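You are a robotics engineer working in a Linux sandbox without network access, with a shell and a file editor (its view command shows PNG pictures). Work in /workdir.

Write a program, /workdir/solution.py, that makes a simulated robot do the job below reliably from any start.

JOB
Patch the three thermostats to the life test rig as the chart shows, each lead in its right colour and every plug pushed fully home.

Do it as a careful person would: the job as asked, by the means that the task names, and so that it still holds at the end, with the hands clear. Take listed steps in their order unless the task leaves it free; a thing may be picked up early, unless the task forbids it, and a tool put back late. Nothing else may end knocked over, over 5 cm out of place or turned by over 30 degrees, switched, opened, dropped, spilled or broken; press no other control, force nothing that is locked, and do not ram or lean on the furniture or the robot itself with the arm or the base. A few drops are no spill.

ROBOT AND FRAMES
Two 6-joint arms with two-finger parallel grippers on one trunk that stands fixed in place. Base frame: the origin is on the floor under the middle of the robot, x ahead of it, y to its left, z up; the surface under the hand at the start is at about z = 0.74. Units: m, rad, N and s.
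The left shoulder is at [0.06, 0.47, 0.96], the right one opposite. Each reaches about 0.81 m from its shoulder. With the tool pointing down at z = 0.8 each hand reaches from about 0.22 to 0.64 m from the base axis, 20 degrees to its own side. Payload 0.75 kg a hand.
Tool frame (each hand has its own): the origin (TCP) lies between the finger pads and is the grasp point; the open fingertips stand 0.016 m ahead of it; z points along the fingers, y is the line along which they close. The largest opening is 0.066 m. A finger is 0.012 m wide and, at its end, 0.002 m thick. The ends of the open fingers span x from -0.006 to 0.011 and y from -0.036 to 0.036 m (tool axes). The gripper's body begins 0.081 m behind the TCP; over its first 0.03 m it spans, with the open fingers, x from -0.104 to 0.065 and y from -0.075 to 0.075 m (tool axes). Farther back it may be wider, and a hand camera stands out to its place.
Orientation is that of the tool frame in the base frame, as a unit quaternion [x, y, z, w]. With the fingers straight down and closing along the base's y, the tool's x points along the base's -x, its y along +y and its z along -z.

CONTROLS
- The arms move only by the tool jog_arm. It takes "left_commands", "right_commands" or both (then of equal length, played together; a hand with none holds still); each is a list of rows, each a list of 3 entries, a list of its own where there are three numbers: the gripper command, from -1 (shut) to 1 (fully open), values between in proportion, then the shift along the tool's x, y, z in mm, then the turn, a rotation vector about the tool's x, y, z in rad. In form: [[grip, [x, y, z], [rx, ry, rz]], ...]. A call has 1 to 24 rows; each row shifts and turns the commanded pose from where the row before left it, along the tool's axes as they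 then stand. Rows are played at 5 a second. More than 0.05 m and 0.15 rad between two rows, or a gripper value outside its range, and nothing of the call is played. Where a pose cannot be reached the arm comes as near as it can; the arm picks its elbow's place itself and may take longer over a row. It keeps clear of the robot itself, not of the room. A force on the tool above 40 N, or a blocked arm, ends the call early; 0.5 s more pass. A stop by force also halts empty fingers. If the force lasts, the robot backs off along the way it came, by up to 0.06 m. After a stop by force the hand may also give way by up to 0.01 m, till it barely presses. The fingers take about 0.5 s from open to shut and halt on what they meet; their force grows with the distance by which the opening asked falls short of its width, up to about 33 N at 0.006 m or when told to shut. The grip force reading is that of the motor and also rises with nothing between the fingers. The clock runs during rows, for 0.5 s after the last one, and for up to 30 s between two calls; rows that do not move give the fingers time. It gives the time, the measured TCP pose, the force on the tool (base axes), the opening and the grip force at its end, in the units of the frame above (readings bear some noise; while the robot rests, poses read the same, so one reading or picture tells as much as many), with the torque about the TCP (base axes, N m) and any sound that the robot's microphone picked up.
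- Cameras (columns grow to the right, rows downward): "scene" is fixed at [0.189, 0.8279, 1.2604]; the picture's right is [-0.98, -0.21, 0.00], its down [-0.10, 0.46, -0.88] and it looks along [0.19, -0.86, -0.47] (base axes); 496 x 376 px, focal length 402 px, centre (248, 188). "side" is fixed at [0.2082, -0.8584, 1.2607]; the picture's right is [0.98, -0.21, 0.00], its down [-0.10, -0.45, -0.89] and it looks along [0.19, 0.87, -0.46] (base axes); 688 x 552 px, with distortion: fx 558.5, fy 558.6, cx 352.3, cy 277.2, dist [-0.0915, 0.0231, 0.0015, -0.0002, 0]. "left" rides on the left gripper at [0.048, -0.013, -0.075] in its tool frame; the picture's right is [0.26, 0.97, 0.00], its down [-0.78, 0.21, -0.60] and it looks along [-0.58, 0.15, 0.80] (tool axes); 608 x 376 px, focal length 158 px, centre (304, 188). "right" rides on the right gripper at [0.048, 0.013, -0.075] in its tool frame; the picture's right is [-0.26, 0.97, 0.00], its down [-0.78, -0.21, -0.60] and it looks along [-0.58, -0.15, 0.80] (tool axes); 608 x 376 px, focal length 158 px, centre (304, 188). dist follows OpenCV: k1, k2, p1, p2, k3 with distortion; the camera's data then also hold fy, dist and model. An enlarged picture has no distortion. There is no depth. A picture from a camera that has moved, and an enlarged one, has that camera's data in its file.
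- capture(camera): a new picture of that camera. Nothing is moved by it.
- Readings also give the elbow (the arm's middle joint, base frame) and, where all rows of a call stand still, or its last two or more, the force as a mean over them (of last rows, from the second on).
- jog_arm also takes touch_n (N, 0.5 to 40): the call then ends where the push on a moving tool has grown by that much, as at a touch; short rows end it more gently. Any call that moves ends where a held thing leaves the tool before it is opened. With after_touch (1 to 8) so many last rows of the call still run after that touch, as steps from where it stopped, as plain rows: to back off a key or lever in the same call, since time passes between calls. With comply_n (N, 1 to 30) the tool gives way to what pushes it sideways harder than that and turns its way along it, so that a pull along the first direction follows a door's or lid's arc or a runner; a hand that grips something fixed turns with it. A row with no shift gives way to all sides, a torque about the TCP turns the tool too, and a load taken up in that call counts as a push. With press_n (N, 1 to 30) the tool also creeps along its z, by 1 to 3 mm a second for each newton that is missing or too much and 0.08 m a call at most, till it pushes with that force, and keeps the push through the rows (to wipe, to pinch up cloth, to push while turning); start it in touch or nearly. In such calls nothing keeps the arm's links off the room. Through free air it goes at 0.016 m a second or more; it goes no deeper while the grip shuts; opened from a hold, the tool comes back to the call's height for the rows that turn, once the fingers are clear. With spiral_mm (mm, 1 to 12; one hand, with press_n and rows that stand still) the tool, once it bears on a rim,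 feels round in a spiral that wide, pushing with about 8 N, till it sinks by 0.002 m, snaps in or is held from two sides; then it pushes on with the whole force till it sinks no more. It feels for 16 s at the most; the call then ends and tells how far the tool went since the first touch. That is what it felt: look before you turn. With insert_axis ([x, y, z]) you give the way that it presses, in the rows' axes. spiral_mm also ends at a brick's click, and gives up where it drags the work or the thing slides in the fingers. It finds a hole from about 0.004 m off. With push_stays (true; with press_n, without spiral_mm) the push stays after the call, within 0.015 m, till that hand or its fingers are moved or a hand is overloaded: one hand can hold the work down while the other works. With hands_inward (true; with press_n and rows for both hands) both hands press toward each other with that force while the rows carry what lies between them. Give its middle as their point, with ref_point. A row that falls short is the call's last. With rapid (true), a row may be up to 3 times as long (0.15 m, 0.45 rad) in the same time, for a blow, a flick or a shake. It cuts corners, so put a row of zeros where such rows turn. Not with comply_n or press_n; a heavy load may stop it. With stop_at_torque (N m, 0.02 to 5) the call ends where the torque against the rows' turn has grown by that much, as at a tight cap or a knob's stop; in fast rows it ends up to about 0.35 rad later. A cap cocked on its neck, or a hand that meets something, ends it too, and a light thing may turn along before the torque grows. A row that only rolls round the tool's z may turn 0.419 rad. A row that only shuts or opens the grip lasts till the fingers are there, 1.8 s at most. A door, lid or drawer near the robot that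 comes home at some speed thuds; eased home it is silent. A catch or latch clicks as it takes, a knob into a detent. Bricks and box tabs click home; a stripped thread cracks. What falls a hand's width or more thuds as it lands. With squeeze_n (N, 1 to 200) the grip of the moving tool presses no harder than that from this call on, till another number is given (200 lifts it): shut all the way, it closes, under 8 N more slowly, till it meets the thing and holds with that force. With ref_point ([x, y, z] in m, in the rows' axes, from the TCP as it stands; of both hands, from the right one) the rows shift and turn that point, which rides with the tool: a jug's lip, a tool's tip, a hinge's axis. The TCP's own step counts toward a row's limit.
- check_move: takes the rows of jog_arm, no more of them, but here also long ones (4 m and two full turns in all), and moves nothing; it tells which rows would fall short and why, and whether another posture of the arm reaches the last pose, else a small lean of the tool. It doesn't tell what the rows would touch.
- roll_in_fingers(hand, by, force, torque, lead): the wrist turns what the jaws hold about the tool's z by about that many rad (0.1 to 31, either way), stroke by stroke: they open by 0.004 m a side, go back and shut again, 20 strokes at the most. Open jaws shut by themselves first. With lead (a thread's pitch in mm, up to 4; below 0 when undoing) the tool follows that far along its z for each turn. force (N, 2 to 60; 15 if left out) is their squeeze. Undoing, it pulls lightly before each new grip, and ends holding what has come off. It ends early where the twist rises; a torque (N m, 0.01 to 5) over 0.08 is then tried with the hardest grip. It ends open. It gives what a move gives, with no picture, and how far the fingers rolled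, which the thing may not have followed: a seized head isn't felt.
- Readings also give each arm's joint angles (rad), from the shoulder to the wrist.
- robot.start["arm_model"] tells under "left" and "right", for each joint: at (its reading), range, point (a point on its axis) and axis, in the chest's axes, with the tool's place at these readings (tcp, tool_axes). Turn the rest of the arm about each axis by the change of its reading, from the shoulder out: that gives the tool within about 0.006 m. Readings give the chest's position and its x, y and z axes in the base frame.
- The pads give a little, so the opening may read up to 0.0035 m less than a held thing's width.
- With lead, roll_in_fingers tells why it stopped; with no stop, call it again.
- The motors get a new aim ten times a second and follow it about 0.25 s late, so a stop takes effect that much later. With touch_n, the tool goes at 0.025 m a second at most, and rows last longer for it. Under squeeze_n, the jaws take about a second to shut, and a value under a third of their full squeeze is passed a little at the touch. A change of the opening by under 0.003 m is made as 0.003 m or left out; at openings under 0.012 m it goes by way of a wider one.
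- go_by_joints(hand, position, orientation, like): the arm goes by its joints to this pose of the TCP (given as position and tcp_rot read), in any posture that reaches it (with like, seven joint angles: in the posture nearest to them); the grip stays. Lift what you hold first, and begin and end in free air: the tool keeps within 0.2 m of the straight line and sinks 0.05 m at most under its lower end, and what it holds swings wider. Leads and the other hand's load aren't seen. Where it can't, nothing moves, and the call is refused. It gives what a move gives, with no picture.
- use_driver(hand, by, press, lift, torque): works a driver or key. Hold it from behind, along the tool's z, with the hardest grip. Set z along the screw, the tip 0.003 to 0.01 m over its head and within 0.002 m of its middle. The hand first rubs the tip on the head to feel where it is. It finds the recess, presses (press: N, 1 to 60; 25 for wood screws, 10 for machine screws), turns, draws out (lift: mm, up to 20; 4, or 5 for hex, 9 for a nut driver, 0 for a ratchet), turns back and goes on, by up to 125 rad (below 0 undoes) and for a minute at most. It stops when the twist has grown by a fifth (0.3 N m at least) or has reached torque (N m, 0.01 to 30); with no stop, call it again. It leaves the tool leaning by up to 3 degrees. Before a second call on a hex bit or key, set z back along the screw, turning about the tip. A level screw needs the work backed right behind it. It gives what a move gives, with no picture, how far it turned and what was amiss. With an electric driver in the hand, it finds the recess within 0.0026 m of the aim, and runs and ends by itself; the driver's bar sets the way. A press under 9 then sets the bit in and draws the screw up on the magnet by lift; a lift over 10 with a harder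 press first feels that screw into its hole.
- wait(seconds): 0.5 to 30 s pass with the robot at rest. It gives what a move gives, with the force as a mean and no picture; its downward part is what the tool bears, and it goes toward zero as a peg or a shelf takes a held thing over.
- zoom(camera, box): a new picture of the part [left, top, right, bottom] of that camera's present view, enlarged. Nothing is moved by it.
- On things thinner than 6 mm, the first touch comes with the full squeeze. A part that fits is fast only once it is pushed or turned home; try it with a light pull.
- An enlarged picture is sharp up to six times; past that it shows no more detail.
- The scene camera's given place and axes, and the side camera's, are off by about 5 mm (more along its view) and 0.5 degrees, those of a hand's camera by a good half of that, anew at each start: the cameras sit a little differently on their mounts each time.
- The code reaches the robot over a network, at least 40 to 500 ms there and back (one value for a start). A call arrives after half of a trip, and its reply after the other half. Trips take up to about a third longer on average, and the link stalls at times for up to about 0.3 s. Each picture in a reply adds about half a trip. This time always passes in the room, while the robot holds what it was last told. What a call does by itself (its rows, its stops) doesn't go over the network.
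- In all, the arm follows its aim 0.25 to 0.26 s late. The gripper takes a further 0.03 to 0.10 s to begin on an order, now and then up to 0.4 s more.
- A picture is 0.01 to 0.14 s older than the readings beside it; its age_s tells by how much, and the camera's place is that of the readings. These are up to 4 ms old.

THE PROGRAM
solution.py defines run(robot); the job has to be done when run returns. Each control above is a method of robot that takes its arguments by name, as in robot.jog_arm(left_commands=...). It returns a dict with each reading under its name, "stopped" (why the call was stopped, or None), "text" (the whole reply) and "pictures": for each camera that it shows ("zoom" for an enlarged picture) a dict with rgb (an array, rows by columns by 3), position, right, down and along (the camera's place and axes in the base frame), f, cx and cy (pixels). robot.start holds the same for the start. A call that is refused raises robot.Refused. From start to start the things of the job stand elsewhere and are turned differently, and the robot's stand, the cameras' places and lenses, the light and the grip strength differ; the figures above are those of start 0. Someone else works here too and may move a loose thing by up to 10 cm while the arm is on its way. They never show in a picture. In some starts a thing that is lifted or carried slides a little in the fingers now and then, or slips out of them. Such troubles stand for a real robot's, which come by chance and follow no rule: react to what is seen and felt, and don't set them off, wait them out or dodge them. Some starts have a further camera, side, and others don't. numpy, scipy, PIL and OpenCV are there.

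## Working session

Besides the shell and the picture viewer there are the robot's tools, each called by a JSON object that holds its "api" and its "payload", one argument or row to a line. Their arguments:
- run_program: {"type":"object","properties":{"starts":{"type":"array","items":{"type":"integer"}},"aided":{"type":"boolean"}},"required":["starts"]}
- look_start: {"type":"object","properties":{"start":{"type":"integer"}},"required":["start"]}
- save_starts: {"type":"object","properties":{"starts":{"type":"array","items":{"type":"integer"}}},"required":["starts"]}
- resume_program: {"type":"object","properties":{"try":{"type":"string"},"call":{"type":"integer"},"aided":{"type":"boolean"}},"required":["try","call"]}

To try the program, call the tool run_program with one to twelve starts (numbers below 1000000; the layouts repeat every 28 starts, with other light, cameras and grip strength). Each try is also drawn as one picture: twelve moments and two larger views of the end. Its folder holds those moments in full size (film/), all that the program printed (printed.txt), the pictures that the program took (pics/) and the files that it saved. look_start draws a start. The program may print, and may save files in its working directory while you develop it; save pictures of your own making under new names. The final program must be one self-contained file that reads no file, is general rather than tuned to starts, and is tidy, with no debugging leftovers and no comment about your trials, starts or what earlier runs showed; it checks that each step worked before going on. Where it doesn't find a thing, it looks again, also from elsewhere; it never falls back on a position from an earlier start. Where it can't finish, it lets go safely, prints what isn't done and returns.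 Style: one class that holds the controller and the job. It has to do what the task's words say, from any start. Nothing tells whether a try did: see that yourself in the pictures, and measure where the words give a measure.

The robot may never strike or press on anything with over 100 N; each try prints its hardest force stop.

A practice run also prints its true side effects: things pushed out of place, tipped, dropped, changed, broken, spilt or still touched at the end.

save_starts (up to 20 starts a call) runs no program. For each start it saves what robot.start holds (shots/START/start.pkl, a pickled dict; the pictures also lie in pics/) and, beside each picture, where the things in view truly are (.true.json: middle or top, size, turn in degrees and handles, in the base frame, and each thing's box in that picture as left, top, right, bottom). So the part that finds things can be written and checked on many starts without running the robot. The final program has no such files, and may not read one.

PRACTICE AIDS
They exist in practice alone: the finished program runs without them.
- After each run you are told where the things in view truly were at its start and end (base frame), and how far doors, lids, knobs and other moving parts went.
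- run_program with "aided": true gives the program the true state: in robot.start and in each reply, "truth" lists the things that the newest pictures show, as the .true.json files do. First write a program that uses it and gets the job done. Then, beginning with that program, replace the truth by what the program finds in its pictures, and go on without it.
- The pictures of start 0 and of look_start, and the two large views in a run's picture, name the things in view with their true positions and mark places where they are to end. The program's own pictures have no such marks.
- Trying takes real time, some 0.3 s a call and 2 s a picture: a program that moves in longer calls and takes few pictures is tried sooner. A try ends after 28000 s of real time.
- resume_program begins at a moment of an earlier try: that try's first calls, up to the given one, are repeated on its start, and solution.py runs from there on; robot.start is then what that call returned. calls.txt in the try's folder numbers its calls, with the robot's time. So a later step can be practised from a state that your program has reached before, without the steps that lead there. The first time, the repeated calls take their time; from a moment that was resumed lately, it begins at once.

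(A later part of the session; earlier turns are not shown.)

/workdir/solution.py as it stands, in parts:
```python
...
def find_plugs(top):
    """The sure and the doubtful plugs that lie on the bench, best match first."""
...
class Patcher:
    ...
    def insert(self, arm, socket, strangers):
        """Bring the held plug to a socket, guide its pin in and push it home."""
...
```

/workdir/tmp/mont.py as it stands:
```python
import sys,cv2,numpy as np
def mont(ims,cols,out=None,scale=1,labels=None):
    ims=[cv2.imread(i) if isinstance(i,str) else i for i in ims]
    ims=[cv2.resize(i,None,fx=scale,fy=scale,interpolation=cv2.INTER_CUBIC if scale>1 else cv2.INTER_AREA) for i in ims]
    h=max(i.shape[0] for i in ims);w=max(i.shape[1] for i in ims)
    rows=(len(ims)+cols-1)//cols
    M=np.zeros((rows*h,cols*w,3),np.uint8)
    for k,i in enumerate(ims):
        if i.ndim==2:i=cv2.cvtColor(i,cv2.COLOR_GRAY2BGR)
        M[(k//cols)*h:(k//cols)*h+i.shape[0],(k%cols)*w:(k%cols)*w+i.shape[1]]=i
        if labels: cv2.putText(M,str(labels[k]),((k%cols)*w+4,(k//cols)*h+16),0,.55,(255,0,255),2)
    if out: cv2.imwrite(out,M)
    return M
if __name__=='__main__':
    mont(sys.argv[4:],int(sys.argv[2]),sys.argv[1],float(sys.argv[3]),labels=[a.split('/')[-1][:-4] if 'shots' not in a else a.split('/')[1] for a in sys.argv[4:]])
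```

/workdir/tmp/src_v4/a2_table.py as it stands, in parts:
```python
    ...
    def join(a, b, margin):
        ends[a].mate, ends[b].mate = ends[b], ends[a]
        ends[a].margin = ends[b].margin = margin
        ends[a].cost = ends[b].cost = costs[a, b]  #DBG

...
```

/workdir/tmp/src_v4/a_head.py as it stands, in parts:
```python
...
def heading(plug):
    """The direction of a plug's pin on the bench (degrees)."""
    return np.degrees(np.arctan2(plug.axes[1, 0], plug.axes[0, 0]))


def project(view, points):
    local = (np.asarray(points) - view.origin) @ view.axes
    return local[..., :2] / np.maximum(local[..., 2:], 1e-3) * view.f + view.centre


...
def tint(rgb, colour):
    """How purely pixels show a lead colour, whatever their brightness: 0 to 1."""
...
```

View /workdir/tmp/m.png

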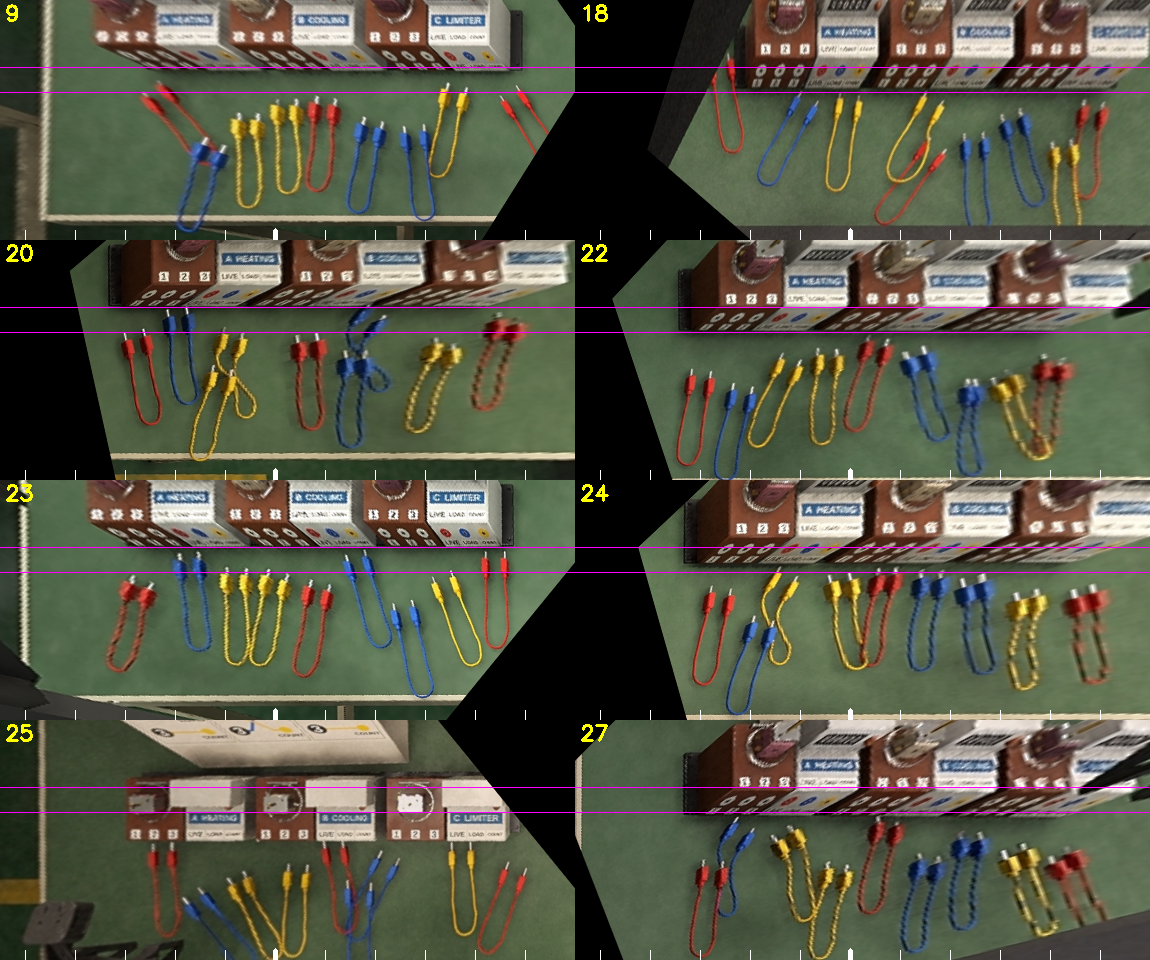

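```bash
cd /workdir && show(){ awk -v a=$2 -v b=$3 '$1>=a && $1<=b' runs/028_start$1/log.txt | grep -v checkpoint | sed 's/  */ /g; s/\[ /[/g' | cut -c1-170; echo; }; show 15 505 523; show 14 540 570; show 16 121 140; show 16 893 933 | grep -v " push"; python3 tmp/mont.py tmp/m.png 4 0.62 runs/028_start15/d505_top.jpg runs/028_start15/d507_near.jpg runs/028_start15/d51*_held.jpg runs/028_start15/d1032_top.jpg runs/028_start14/d546_top.jpg runs/028_start14/d570_top.jpg runs/028_start16/d12*_pull.jpg runs/028_start16/d145_top.jpg runs/028_start16/d879_top.jpg runs/028_start16/d93*_seat.jpg runs/028_start16/d938_top.jpg
```

```text
505 scan r488/-23 r478/-60 b374/-88 b437/-295 r362/-353 r376/-384
505 == socket 13 red [361.97 -352.68 746.00] 30 None 0
505 shift to [385.00 -232.68 746.00] right pitch=0 roll=0 back=0.018 score=0.76
507 near [363.21 -352.72 746.88] [-0.19 -1.01 31.47] 0.91
511 near [363.49 -353.12 746.14] [0.08 -0.35 31.39] 0.94
516 touch -1.1 [0.78 0.57 0.36] 0.018
517 opening 0.0108 roll -0
519 held [-17.45 -0.71 8.56] [0.09 -0.85 0.01] 0.83
519 COVERED
522 TROUBLE the lead cannot be pulled clear

546 scan r539/-36? r524/-73? b469/-124 b459/-162
546 TROUBLE no lead of the right colour is to be seen
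552 scan y445/50 y462/16 r537/-37 r524/-73 b469/-124 b459/-162
552 TROUBLE no lead of the right colour is to be seen
558 scan b469/-124 b460/-161
558 TROUBLE no lead of the right colour is to be seen
564 scan r537/-38? r524/-73? b468/-124 b459/-162
564 TROUBLE no lead of the right colour is to be seen
570 scan y444/48 y462/16 r539/-37 r526/-73 b469/-124 b459/-162 y386/-247~ y407/-248
570 == socket 17 yellow [406.86 -248.22 746.00] -36 right pitch=16 roll=0 back=0.018 0

121 scan b369/203 b373/165 y411/126 y422/89 y435/53 y452/27 r463/-42 r447/-74
121 == socket 1 blue [369.31 202.89 746.00] 4 left pitch=10 roll=0 back=0.018 0
123 near [370.40 204.24 748.51] [0.78 0.93 5.59] 0.92
123 COVERED
123 PULL [315.54 198.33 746.00] [231.92 231.61 746.00] 0.14
125 cable at 1.5000000000000118 0.95
132 cable opening 0.0019
134 far 29.292337393679475 [134.96 -115.33 231.79 -77.67 -90.69 226.22] [61.74 -42.26 88.82 -33.97 -36.25 100.97] [66.81 -51.01 98.46 -35.93 -38.03 106.00] [1.05 0.33 2.3
135 REFUSED it found no way there; nothing moved
138 far 29.301300807247575 [3.05 -87.72 -12.77 38.46 97.68 -44.40] [48.55 -60.97 98.11 -13.96 -31.56 68.97] [53.62 -69.72 88.48 -12.00 -29.78 63.94] [0.97 0.28 2.10 -0.37
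139 TROUBLE the left hand is held up on its way

893 touch -1.1 [-2.61 -0.72 0.96] TIGHT 0.018
894 opening 0.0109 roll -0
896 held [-16.55 0.71 18.36] [-0.16 -0.35 -0.02] 0.73
897 carry miss 4.1 [-0.3, 0.1, -5.4]
898 carry miss 3.7 [3.6, -6.2, -3.7]
899 carry miss 1.5 [0.8, -3.3, 3.7]
901 held [-16.80 0.58 18.71] [-0.17 -0.61 -0.03] 0.82
901 ring [0.00 -0.44 0.26] 0.65 white
902 gap [1.06 0.80] [-3.14 0.39 -0.91] [4.35 16.02 7.48 1.57 1.63 3.45]
903 MISS
905 gap [1.06 1.50] [-2.60 -0.05 -0.44] [3.60 15.62 7.90 1.50 1.50 3.32]
915 
918 seat [512.17 7.88 777.18] [-1.14 0.92 -0.11] 0.82
918 GAP 2.115960716515112e-06
920 seat [509.69 293.90 777.83] [-0.21 0.19 0.76] 0.95
920 GAP 0.0007917051107064664
922 seat [510.37 257.98 777.34] [-0.88 -0.00 0.78] 0.87
922 GAP 0.0003196435421394571
924 seat [510.34 221.71 777.38] [-1.40 0.60 0.73] 0.82
924 GAP 0.0005704180888777804
926 seat [510.53 177.90 777.32] [0.24 1.14 0.63] 0.76
926 GAP 0.0006419103463618332
928 seat [510.73 141.96 777.20] [1.18 0.92 0.81] 0.75
928 GAP 0.000650518264495471
930 seat [510.89 105.80 777.18] [0.08 1.57 0.59] 0.75
930 GAP 0.0007031898258712808
932 seat [502.85 43.26 777.07] [11.00 -0.72 0.33] 0.02
932 TROUBLE the plug has come out of its socket
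[ WARN:0@0.025] global loadsave.cpp:275 findDecoder imread_('runs/028_start16/d938_top.jpg'): can't open/read file: check file path/integrity
Traceback (most recent call last):
  File "/workdir/tmp/mont.py", line 15, in <module>
    mont(sys.argv[4:],int(sys.argv[2]),sys.argv[1],float(sys.argv[3]),labels=[a.split('/')[-1][:-4] if 'shots' not in a else a.split('/')[1] for a in sys.argv[4:]])
    ~~~~^^^^^^^^^^^^^^^^^^^^^^^^^^^^^^^^^^^^^^^^^^^^^^^^^^^^^^^^^^^^^^^^^^^^^^^^^^^^^^^^^^^^^^^^^^^^^^^^^^^^^^^^^^^^^^^^^^^^^^^^^^^^^^^^^^^^^^^^^^^^^^^^^^^^^^^^^^^^
  File "/workdir/tmp/mont.py", line 4, in mont
    ims=[cv2.resize(i,None,fx=scale,fy=scale,interpolation=cv2.INTER_CUBIC if scale>1 else cv2.INTER_AREA) for i in ims]
         ~~~~~~~~~~^^^^^^^^^^^^^^^^^^^^^^^^^^^^^^^^^^^^^^^^^^^^^^^^^^^^^^^^^^^^^^^^^^^^^^^^^^^^^^^^^^^^^^^
cv2.error: OpenCV(4.12.0) /io/opencv/modules/imgproc/src/resize.cpp:4208: error: (-215:Assertion failed) !ssize.empty() in function 'resize'
```

View /workdir/tmp/m.png

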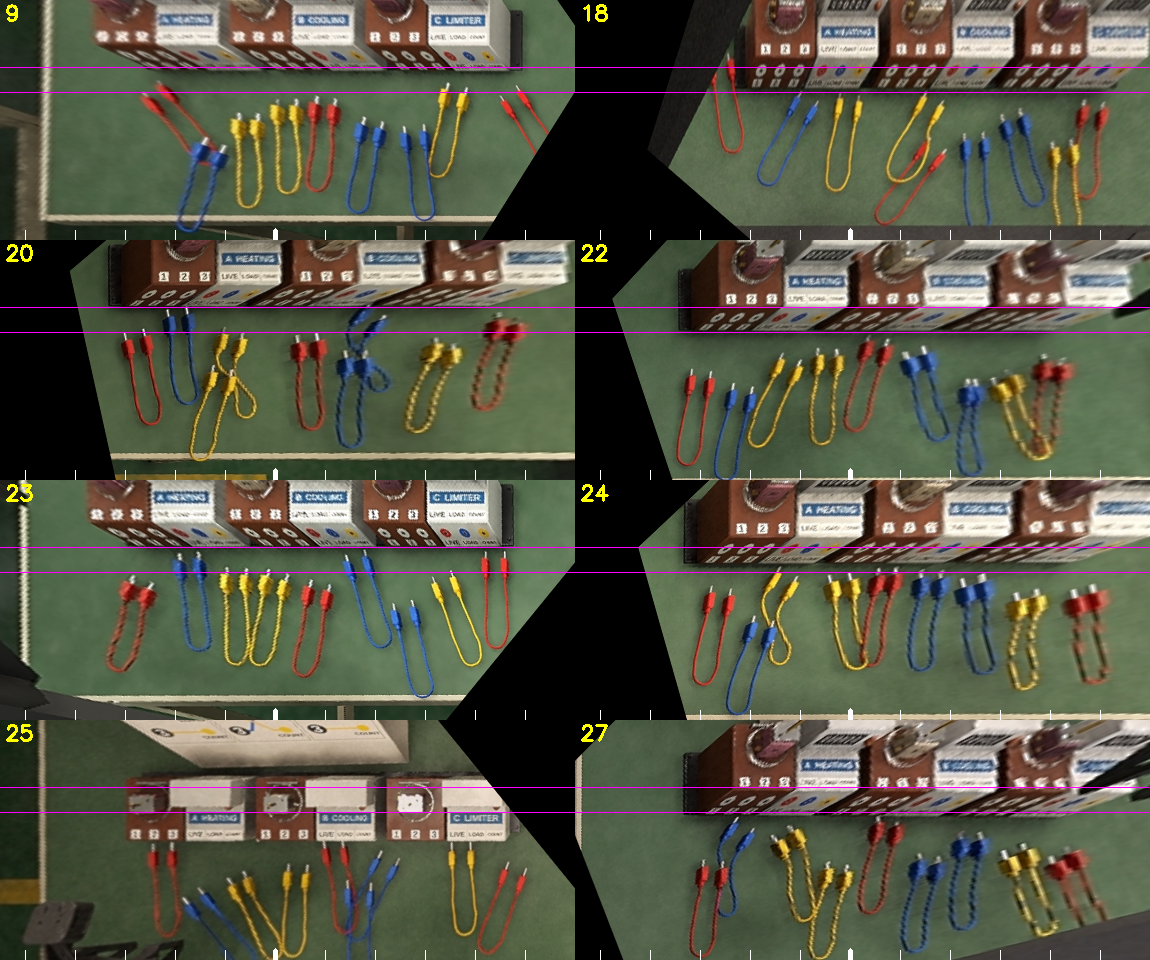

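```bash
cd /workdir && sed -i 's/^if __name__.*/&\n    import os; sys.argv[4:]=[a for a in sys.argv[4:] if os.path.exists(a)]/' tmp/mont.py && python3 tmp/mont.py tmp/m.png 4 0.62 runs/028_start15/d505_top.jpg runs/028_start15/d51*_held.jpg runs/028_start15/d1032_top.jpg runs/028_start14/d546_top.jpg runs/028_start14/d570_top.jpg runs/028_start16/d12*_pull.jpg runs/028_start16/d145_top.jpg runs/028_start16/d879_top.jpg runs/028_start16/d93*_seat.jpg runs/028_start16/d703_top.jpg runs/028_start16/d716_top.jpg && grep -E "^13[4-8]" runs/028_start16/log.txt | sed 's/  */ /g' | cut -c120-330; grep -E "^6(8[0-9]|9[0-9])" runs/028_start16/log.txt | sed 's/  */ /g' | cut -c1-150
```

```text
6.81 -51.01 98.46 -35.93 -38.03 106.00] [ 1.05 0.33 2.30 -0.48 0.44 1.44] t: 186.6 left_position: [0.2555, 0.2094, 0.7677] left_tcp_rot: [0.018, 0.993, 0.004, 0.114] left_ft_force: [4.0, -6.5, -

69.72 88.48 -12.00 -29.78 63.94] [ 0.97 0.28 2.10 -0.37 0.67 1.23] t: 191.7 left_position: [0.3077, 0.1916, 0.8204] left_tcp_rot: [0.01, 0.992, 0.018, 0.128] left_ft_force: [-0.6, 1.3, -6
681 near [469.78 48.93 746.32] [ 1.19 -0.54 14.67] 0.67
681 COVERED
681 PULL [385.74 13.98 746.00] [258.67 72.72 746.00] 1.12
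683 far 13.78842620119028 [ 0.00 68.35 73.69 -5.71 -140.05 25.79] [ 3.58 -25.55 3.71 7.01 -0.36 1.23] [ 3.58 -8.84 11.58 5.51 -1.72 4.50] [ 1.06 0.95 
684 cable at 2.5000000000000124 1.0
692 cable opening 0.0026
697 TROUBLE stopped in row 9 (left hand): the force on the tool changed by as much as was asked; the commanded pose now lies on the row's line, as far
```

View /workdir/tmp/m.png

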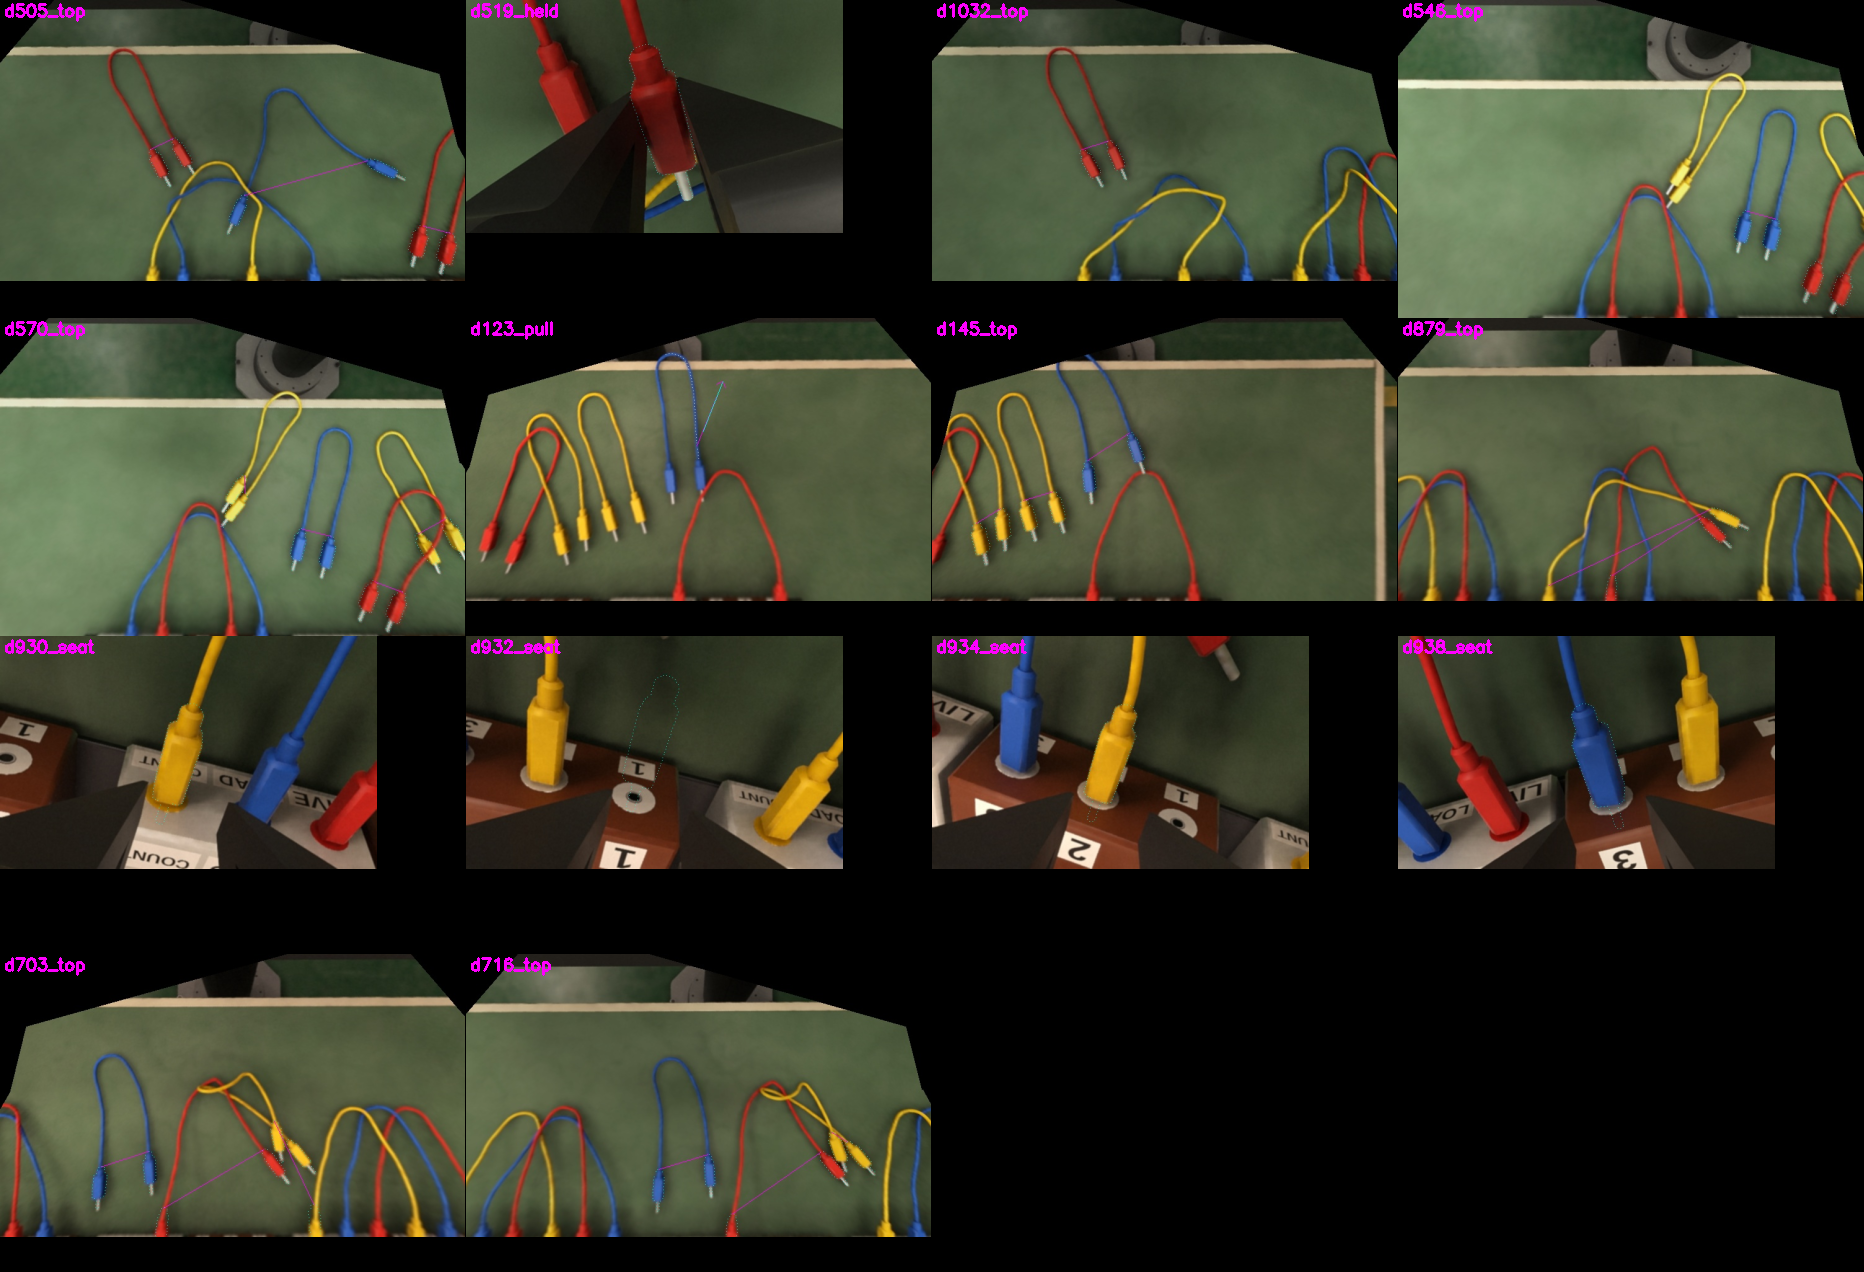

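```bash
cd /workdir && grep -n "def tint" -A12 src/a_head.py; grep -h "at [45][0-9] N" runs/028_start16/log.txt | sed 's/  */ /g' | cut -c1-200 | head -3; grep -n "stopped" runs/028_start16/log.txt | grep -v blocked | sed 's/  */ /g' | cut -c1-60,100-240 | head; cat > tmp/t3.py <<'EOF'
import sys, pickle; sys.path.insert(0,'/workdir')
from solution import *
import solution
print(np.array(pickle.load(open('shots/0/start.pkl','rb'))['arm_model']['left']['range']).T)
for f in ('028_start14/d546','028_start14/d558','028_start14/d587'):
    top,seated,rig=pickle.load(open(f'runs/{f}_top.pkl','rb')); top.image=top.image.astype(np.float32)
    for p in ((.375,-.236),(.395,-.238),(.30,-.19)):
        u=project(top,np.array([*p,.746])).round().astype(int); print(top.image[u[1],u[0]], end=' ')
    s,d=find_plugs(top); print([(p.colour[0],round(p.origin[0]*1e3),round(p.origin[1]*1e3),round(heading(p)),round(float(p.score),2)) for p in s+d if p.colour=='yellow' and p.origin[1]<-.1][:8])
    if '546' in f:
        u=project(top,np.array([.385,-.24,.746])).round().astype(int); c=top.image[u[1]-70:u[1]+70,u[0]-70:u[0]+70]
        m=np.clip((tint(c,'yellow')-.25)/.35,0,1)*255
        cv2.imwrite('tmp/m.png',cv2.resize(np.hstack([c[...,::-1],np.dstack([m]*3)]).astype(np.uint8),None,fx=3,fy=3))
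EOF
python3 tmp/t3.py
```

```text
99:def tint(rgb, colour):
100-    """How purely pixels show a lead colour, whatever their brightness: 0 to 1."""
101-    r, g, b = rgb[..., 0], rgb[..., 1], rgb[..., 2]
102-    if colour == "red":
103-        other = np.maximum(g, b)
104-        value = (r - other) / (r + other + 12) / 0.6
105-    elif colour == "blue":
106-        value = (b - r) / (b + r + 12) / 0.6
107-    else:
108-        value = np.minimum((g - b) / (g + b + 12) / 0.7, (r - 0.6 * g) / (r + g + 12) / 0.18)
109-    return np.clip(value, 0, 1)
110-
111-
325 push 30.0 [15.86 -0.79 1.52] [ 7.30 -7.70 1.60] [0.12, 0.06, -0.01] [0.00 0.00 0.00] SNAP stopped in row 2 (left hand): the force on the tool passed its limit at 40 N (the readings
643 push 26.0 [13.00 -0.24 0.75] [-1.10 -1.40 0.10] [0.1, -0.18, -0.02] [0.00 0.00 0.00] stopped in row 2 (right hand): the force on the tool passed its limit at 40 N (the reading
806 push 30.0 [14.58 0.06 1.89] [1.70 2.90 3.00] [0.05, -0.21, -0.07] [0.00 0.00 0.00] stopped in row 2 (right hand): the force on the tool passed its limit at 40 N (the reading
184:325 push 30.0 [15.86 -0.79 1.52] [ 7.30 -7.70 1.60] [0.1topped in row 2 (left hand): the force on the tool passed its limit at 40 N (the readings
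404:643 push 26.0 [13.00 -0.24 0.75] [-1.10 -1.40 0.10] [0.1d in row 2 (right hand): the force on the tool passed its limit at 40 N (the reading
431:697 TROUBLE stopped in row 9 (left hand): the force on t; the commanded pose now lies on the row's line, as far along as the tool got
498:806 push 30.0 [14.58 0.06 1.89] [1.70 2.90 3.00] [0.05, in row 2 (right hand): the force on the tool passed its limit at 40 N (the reading
532:857 push 34.0 [17.42 -0.09 3.30] [3.80 3.00 3.50] [-0.07d in row 2 (right hand): the force on the tool passed its limit at 40 N (the reading
533:858 push 34.0 [37.67 -4.20 15.43] [-2.30 0.10 2.70] [0.2d in row 2 (right hand): the force on the tool passed its limit at 50 N (the reading
652:1033 push 18.0 [12.68 -0.72 1.68] [ 6.00 -6.00 0.30] [-0pped in row 2 (left hand): the force on the tool passed its limit at 40 N (the readings
655:1036 push 22 [16.45 -0.83 2.06] [ 5.50 -7.00 0.40] [-0.0d in row 2 (left hand): the force on the tool passed its limit at 40 N (the readings
[[-3.05 -1.82  0.00  0.03 -3.05 -1.83 -3.05]
 [ 3.05  1.22  0.00  3.11  3.05  2.20  3.05]]
[243.00 246.00 130.00] [242.00 241.00 120.00] [122.00 140.00 103.00] [('y', 408, -247, -36, 0.66), ('y', 387, -247, -32, 0.56), ('y', 400, -244, -34, 0.34), ('y', 374, -223, 142, 0.33), ('y', 379, -226, 140, 0.31), ('y', 355, -228, 148, 0.25), ('y', 359, -226, 174, 0.16), ('y', 388, -232, -2, 0.13)]
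[248.00 250.00 130.00] [251.00 246.00 117.00] [117.00 136.00  98.00] [('y', 406, -247, -36, 0.61), ('y', 386, -246, -32, 0.57), ('y', 374, -231, 156, 0.33), ('y', 372, -229, 162, 0.32), ('y', 400, -243, -34, 0.29), ('y', 355, -228, 148, 0.26), ('y', 254, -193, -78, 0.1)]
[242.00 242.00 121.00] [73.00 52.00 11.00] [124.00 145.00 105.00] [('y', 410, -237, -34, 0.69), ('y', 410, -239, -38, 0.69), ('y', 391, -248, -32, 0.64), ('y', 381, -217, 142, 0.32), ('y', 381, -216, 138, 0.31), ('y', 360, -229, 148, 0.3), ('y', 253, -189, -82, 0.18), ('y', 253, -160, 78, 0.14)]
```

View /workdir/tmp/m.png

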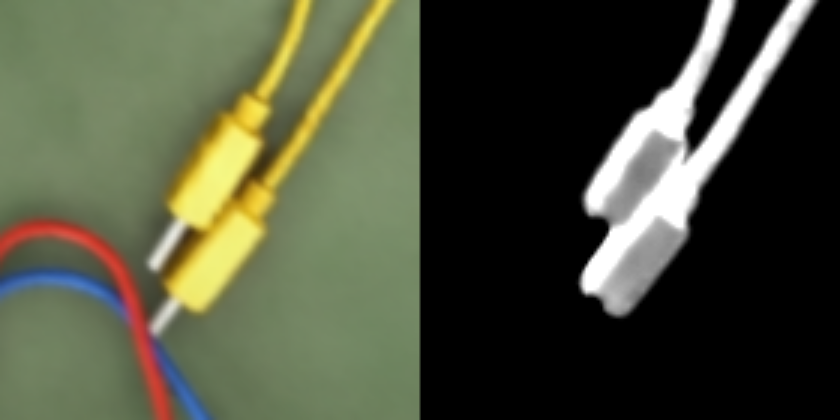

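```bash
cd /workdir && cat > tmp/sn2.py <<'EOF'
import sys,re,glob,numpy as np
seqs=[]
for f in sorted(sum((glob.glob(f'/workdir/runs/{r}*/log.txt') for r in sys.argv[1:]),[])):
    cur=None
    for l in open(f):
        m=re.match(r'\s*(\d+)\s+push (\S+) \[\s*(\S+)\s+(\S+)\s+(\S+)\s*\]',l)
        if m:
            F,d=float(m[2]),float(m[3])
            if F==10.0 and (cur is None): cur=[]; seqs.append((f.split('/')[-2],m[1],cur))
            if cur is not None: cur.append((F,d,'SNAP' in l,'F' if 'its limit' in l else 'B' if 'blocked' in l else ''))
        else: cur=None
pre=[];fs=[]
for n,c,s in seqs:
    k=next((i for i,x in enumerate(s) if x[2]),None)
    if k is not None and k>0: pre.append(s[k-1][1]); fs.append(s[k][0])
    if k is None or (k and s[k-1][1]>15.3) or s[-1][1]>20: print(n[4:],c,' '.join('%d:%.1f%s%s'%(F,d,'*'*sn,st) for F,d,sn,st in s))
print(len(seqs),'pre-snap depth',np.percentile(pre,[5,50,90,97,100]),'force',np.unique(fs,return_counts=True))
EOF
python3 tmp/sn2.py 028
```

```text
start10 162 10:10.7 14:10.8 18:11.3 22:11.8 26:15.2B 26:15.5B 30:17.1*B 22:17.3
start10 205 10:12.3 10:12.7 14:12.8 18:13.0 22:13.2 26:15.4 26:16.0*F 22:17.1
start10 323 10:11.5 14:12.0 18:13.2 22:13.5 26:14.6 30:17.8 30:22.3* 22:22.9
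start10 437 10:11.2 14:12.4 18:13.1 22:13.6 26:14.2 30:16.2 30:18.6
start10 556 10:12.6 14:13.4 18:14.4 22:15.1 26:16.1 30:20.5* 22:21.4
start10 596 10:11.7 14:12.6 18:13.4 22:14.5 26:15.5 30:18.2* 22:18.8
start11 273 10:10.2 14:10.7 18:11.4 22:12.6 26:12.7 30:12.7F 34:18.3
start12 69 10:9.9 14:9.9 18:10.0 22:10.3 26:10.3F 30:13.1B 30:16.4F 30:18.7F
start12 86 10:12.1 14:12.5 18:14.9 18:16.9 18:17.8* 18:18.7
start12 127 10:12.0 14:13.0 18:13.6 22:13.7 26:14.8 30:18.7
start12 142 10:13.1 14:13.5 18:15.1 18:15.3 22:17.0* 22:18.0
start12 181 10:12.0 14:12.9 18:13.6 22:13.8 26:15.8 26:15.7F 30:18.6F
start12 236 10:12.1 14:12.4 18:13.1F 22:13.4F 26:15.7B 26:19.1*B 22:19.2F
start12 352 10:12.5 10:12.7 14:13.6 18:14.2 22:14.1F 26:14.4F 30:21.5* 22:22.8
start12 465 10:11.6 10:12.2 14:12.6 18:14.2 18:15.3 22:16.9* 22:17.2
start12 505 10:11.8 14:12.8 18:13.1 22:14.1 26:16.1 26:19.2* 22:21.1
start12 626 10:10.6 14:10.7 18:10.8 22:10.9 26:11.2 30:16.3 30:18.2F
start12 642 10:11.2 14:11.3 18:12.2 22:14.3 22:15.5 26:18.6
start12 657 10:12.0 14:12.3 18:13.0 22:14.7 22:16.3 22:17.7 26:19.8
start12 673 10:12.3 14:12.6 18:14.3 18:16.1 18:16.3 22:18.6
start14 106 10:11.2 14:11.7 18:12.4 22:13.3 26:13.2F 30:13.8 34:15.5 34:17.9 34:20.3
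start14 163 10:11.6 14:12.6 18:13.1 22:13.8 26:14.2 30:14.5F 34:19.9*F 22:20.2
start14 624 10:10.5 14:11.8 18:12.1 22:12.3 26:12.6 30:12.5F 34:19.0
start14 898 10:11.2 14:11.8 18:12.1 22:12.3 26:12.3 30:12.3F 34:13.8B 38:16.4F
start15 383 10:10.7 14:12.2 18:13.1 22:14.4 26:15.6 30:17.5* 22:17.6
start15 863 10:11.9 14:13.4 18:14.8 22:15.5 26:16.4*B 22:16.8
start15 930 10:11.8 14:12.8 18:13.2 22:13.9 26:14.0 30:14.7B 34:14.9F 38:16.0F
start16 850 10:12.3 10:12.4 14:12.6 18:12.7 22:13.3 26:13.8 30:15.2B 34:17.4F 34:37.7F
start19 302 10:12.7 14:15.5 14:16.6* 14:17.0
start19 489 10:11.6 14:12.8 18:13.3 22:13.9 26:14.9 30:15.3 34:17.1F 34:19.6* 22:20.7
start19 748 10:11.6 14:12.9 18:15.5 18:17.3* 18:17.3
139 pre-snap depth [11.98   14.14   15.36   16.1068 17.81  ] force (array([10., 14., 18., 22., 26., 30., 34., 38.]), array([11, 28, 31, 21,  8, 16,  7,  1]))
```

```bash
cd /workdir && cat > tmp/gap.py <<'EOF'
import sys,re,glob,numpy as np
for f in sorted(sum((glob.glob(f'/workdir/runs/{r}*/log.txt') for r in sys.argv[1:]),[])):
    snap=None; sn=[]; ns=[]; ins=[]; pushing=False
    for l in open(f):
        if ' push ' in l:
            if not pushing: snap=False
            pushing=True; snap|='SNAP' in l
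        elif 'GAP' in l:
            w=l.split(); g=np.nan if w[2]=='None' else float(w[2])*1e3
            (ins if snap is None else sn if snap else ns).append((w[0],g)); snap=None; pushing=False
    fm=lambda a:'%.1f..%.1f..%.1f'%tuple(np.nanpercentile([g for _,g in a],[0,50,100])) if a else ''
    print(f.split('/')[-2],'snap',fm(sn),'| nosnap',' '.join('%s:%.1f'%x for x in ns),'| inspect',fm(ins),' '.join('%s:%.1f'%x for x in ins if x[1]>1.1))
EOF
python3 tmp/gap.py 025 028; python3 tmp/mont.py tmp/m.png 3 1 runs/028_start12/d682_seat.jpg runs/028_start12/d988_seat.jpg runs/028_start12/d990_seat.jpg
```

```text
025_start4 snap -1.9..0.3..1.0 | nosnap 199:3.2 251:2.0 | inspect 0.1..0.3..1.0 
025_start6 snap -0.3..0.4..0.7 | nosnap 636:3.8 | inspect -0.4..0.3..1.3 1060:1.3
025_start7 snap -0.5..-0.0..0.9 | nosnap 148:0.8 285:4.3 299:3.6 793:3.5 | inspect -0.8..0.2..1.5 865:1.5
025_start9 snap -1.4..-0.3..0.7 | nosnap 344:2.7 | inspect -0.7..-0.2..0.9 
028_start10 snap -1.3..0.0..0.4 | nosnap 447:2.4 | inspect -0.3..0.1..0.5 
028_start11 snap -0.6..0.2..0.7 | nosnap 283:2.1 | inspect -1.0..0.1..0.7 
028_start12 snap -1.3..0.1..0.6 | nosnap 80:5.0 136:3.5 191:3.0 636:5.1 651:4.5 667:4.1 682:1.7 | inspect -0.8..0.0..1.7 988:1.7
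028_start14 snap -0.5..0.1..0.5 | nosnap 118:3.4 634:1.4 909:3.6 | inspect -0.3..0.1..1.4 1005:1.4
028_start15 snap -0.4..0.2..0.7 | nosnap 941:2.1 | inspect 0.0..0.3..0.7 
028_start16 snap -0.4..0.2..1.0 | nosnap 862:2.2 | inspect -0.3..0.3..0.9 
028_start18 snap  | nosnap  | inspect  
028_start19 snap -0.7..0.2..0.5 | nosnap  | inspect -0.5..0.2..0.6 
```

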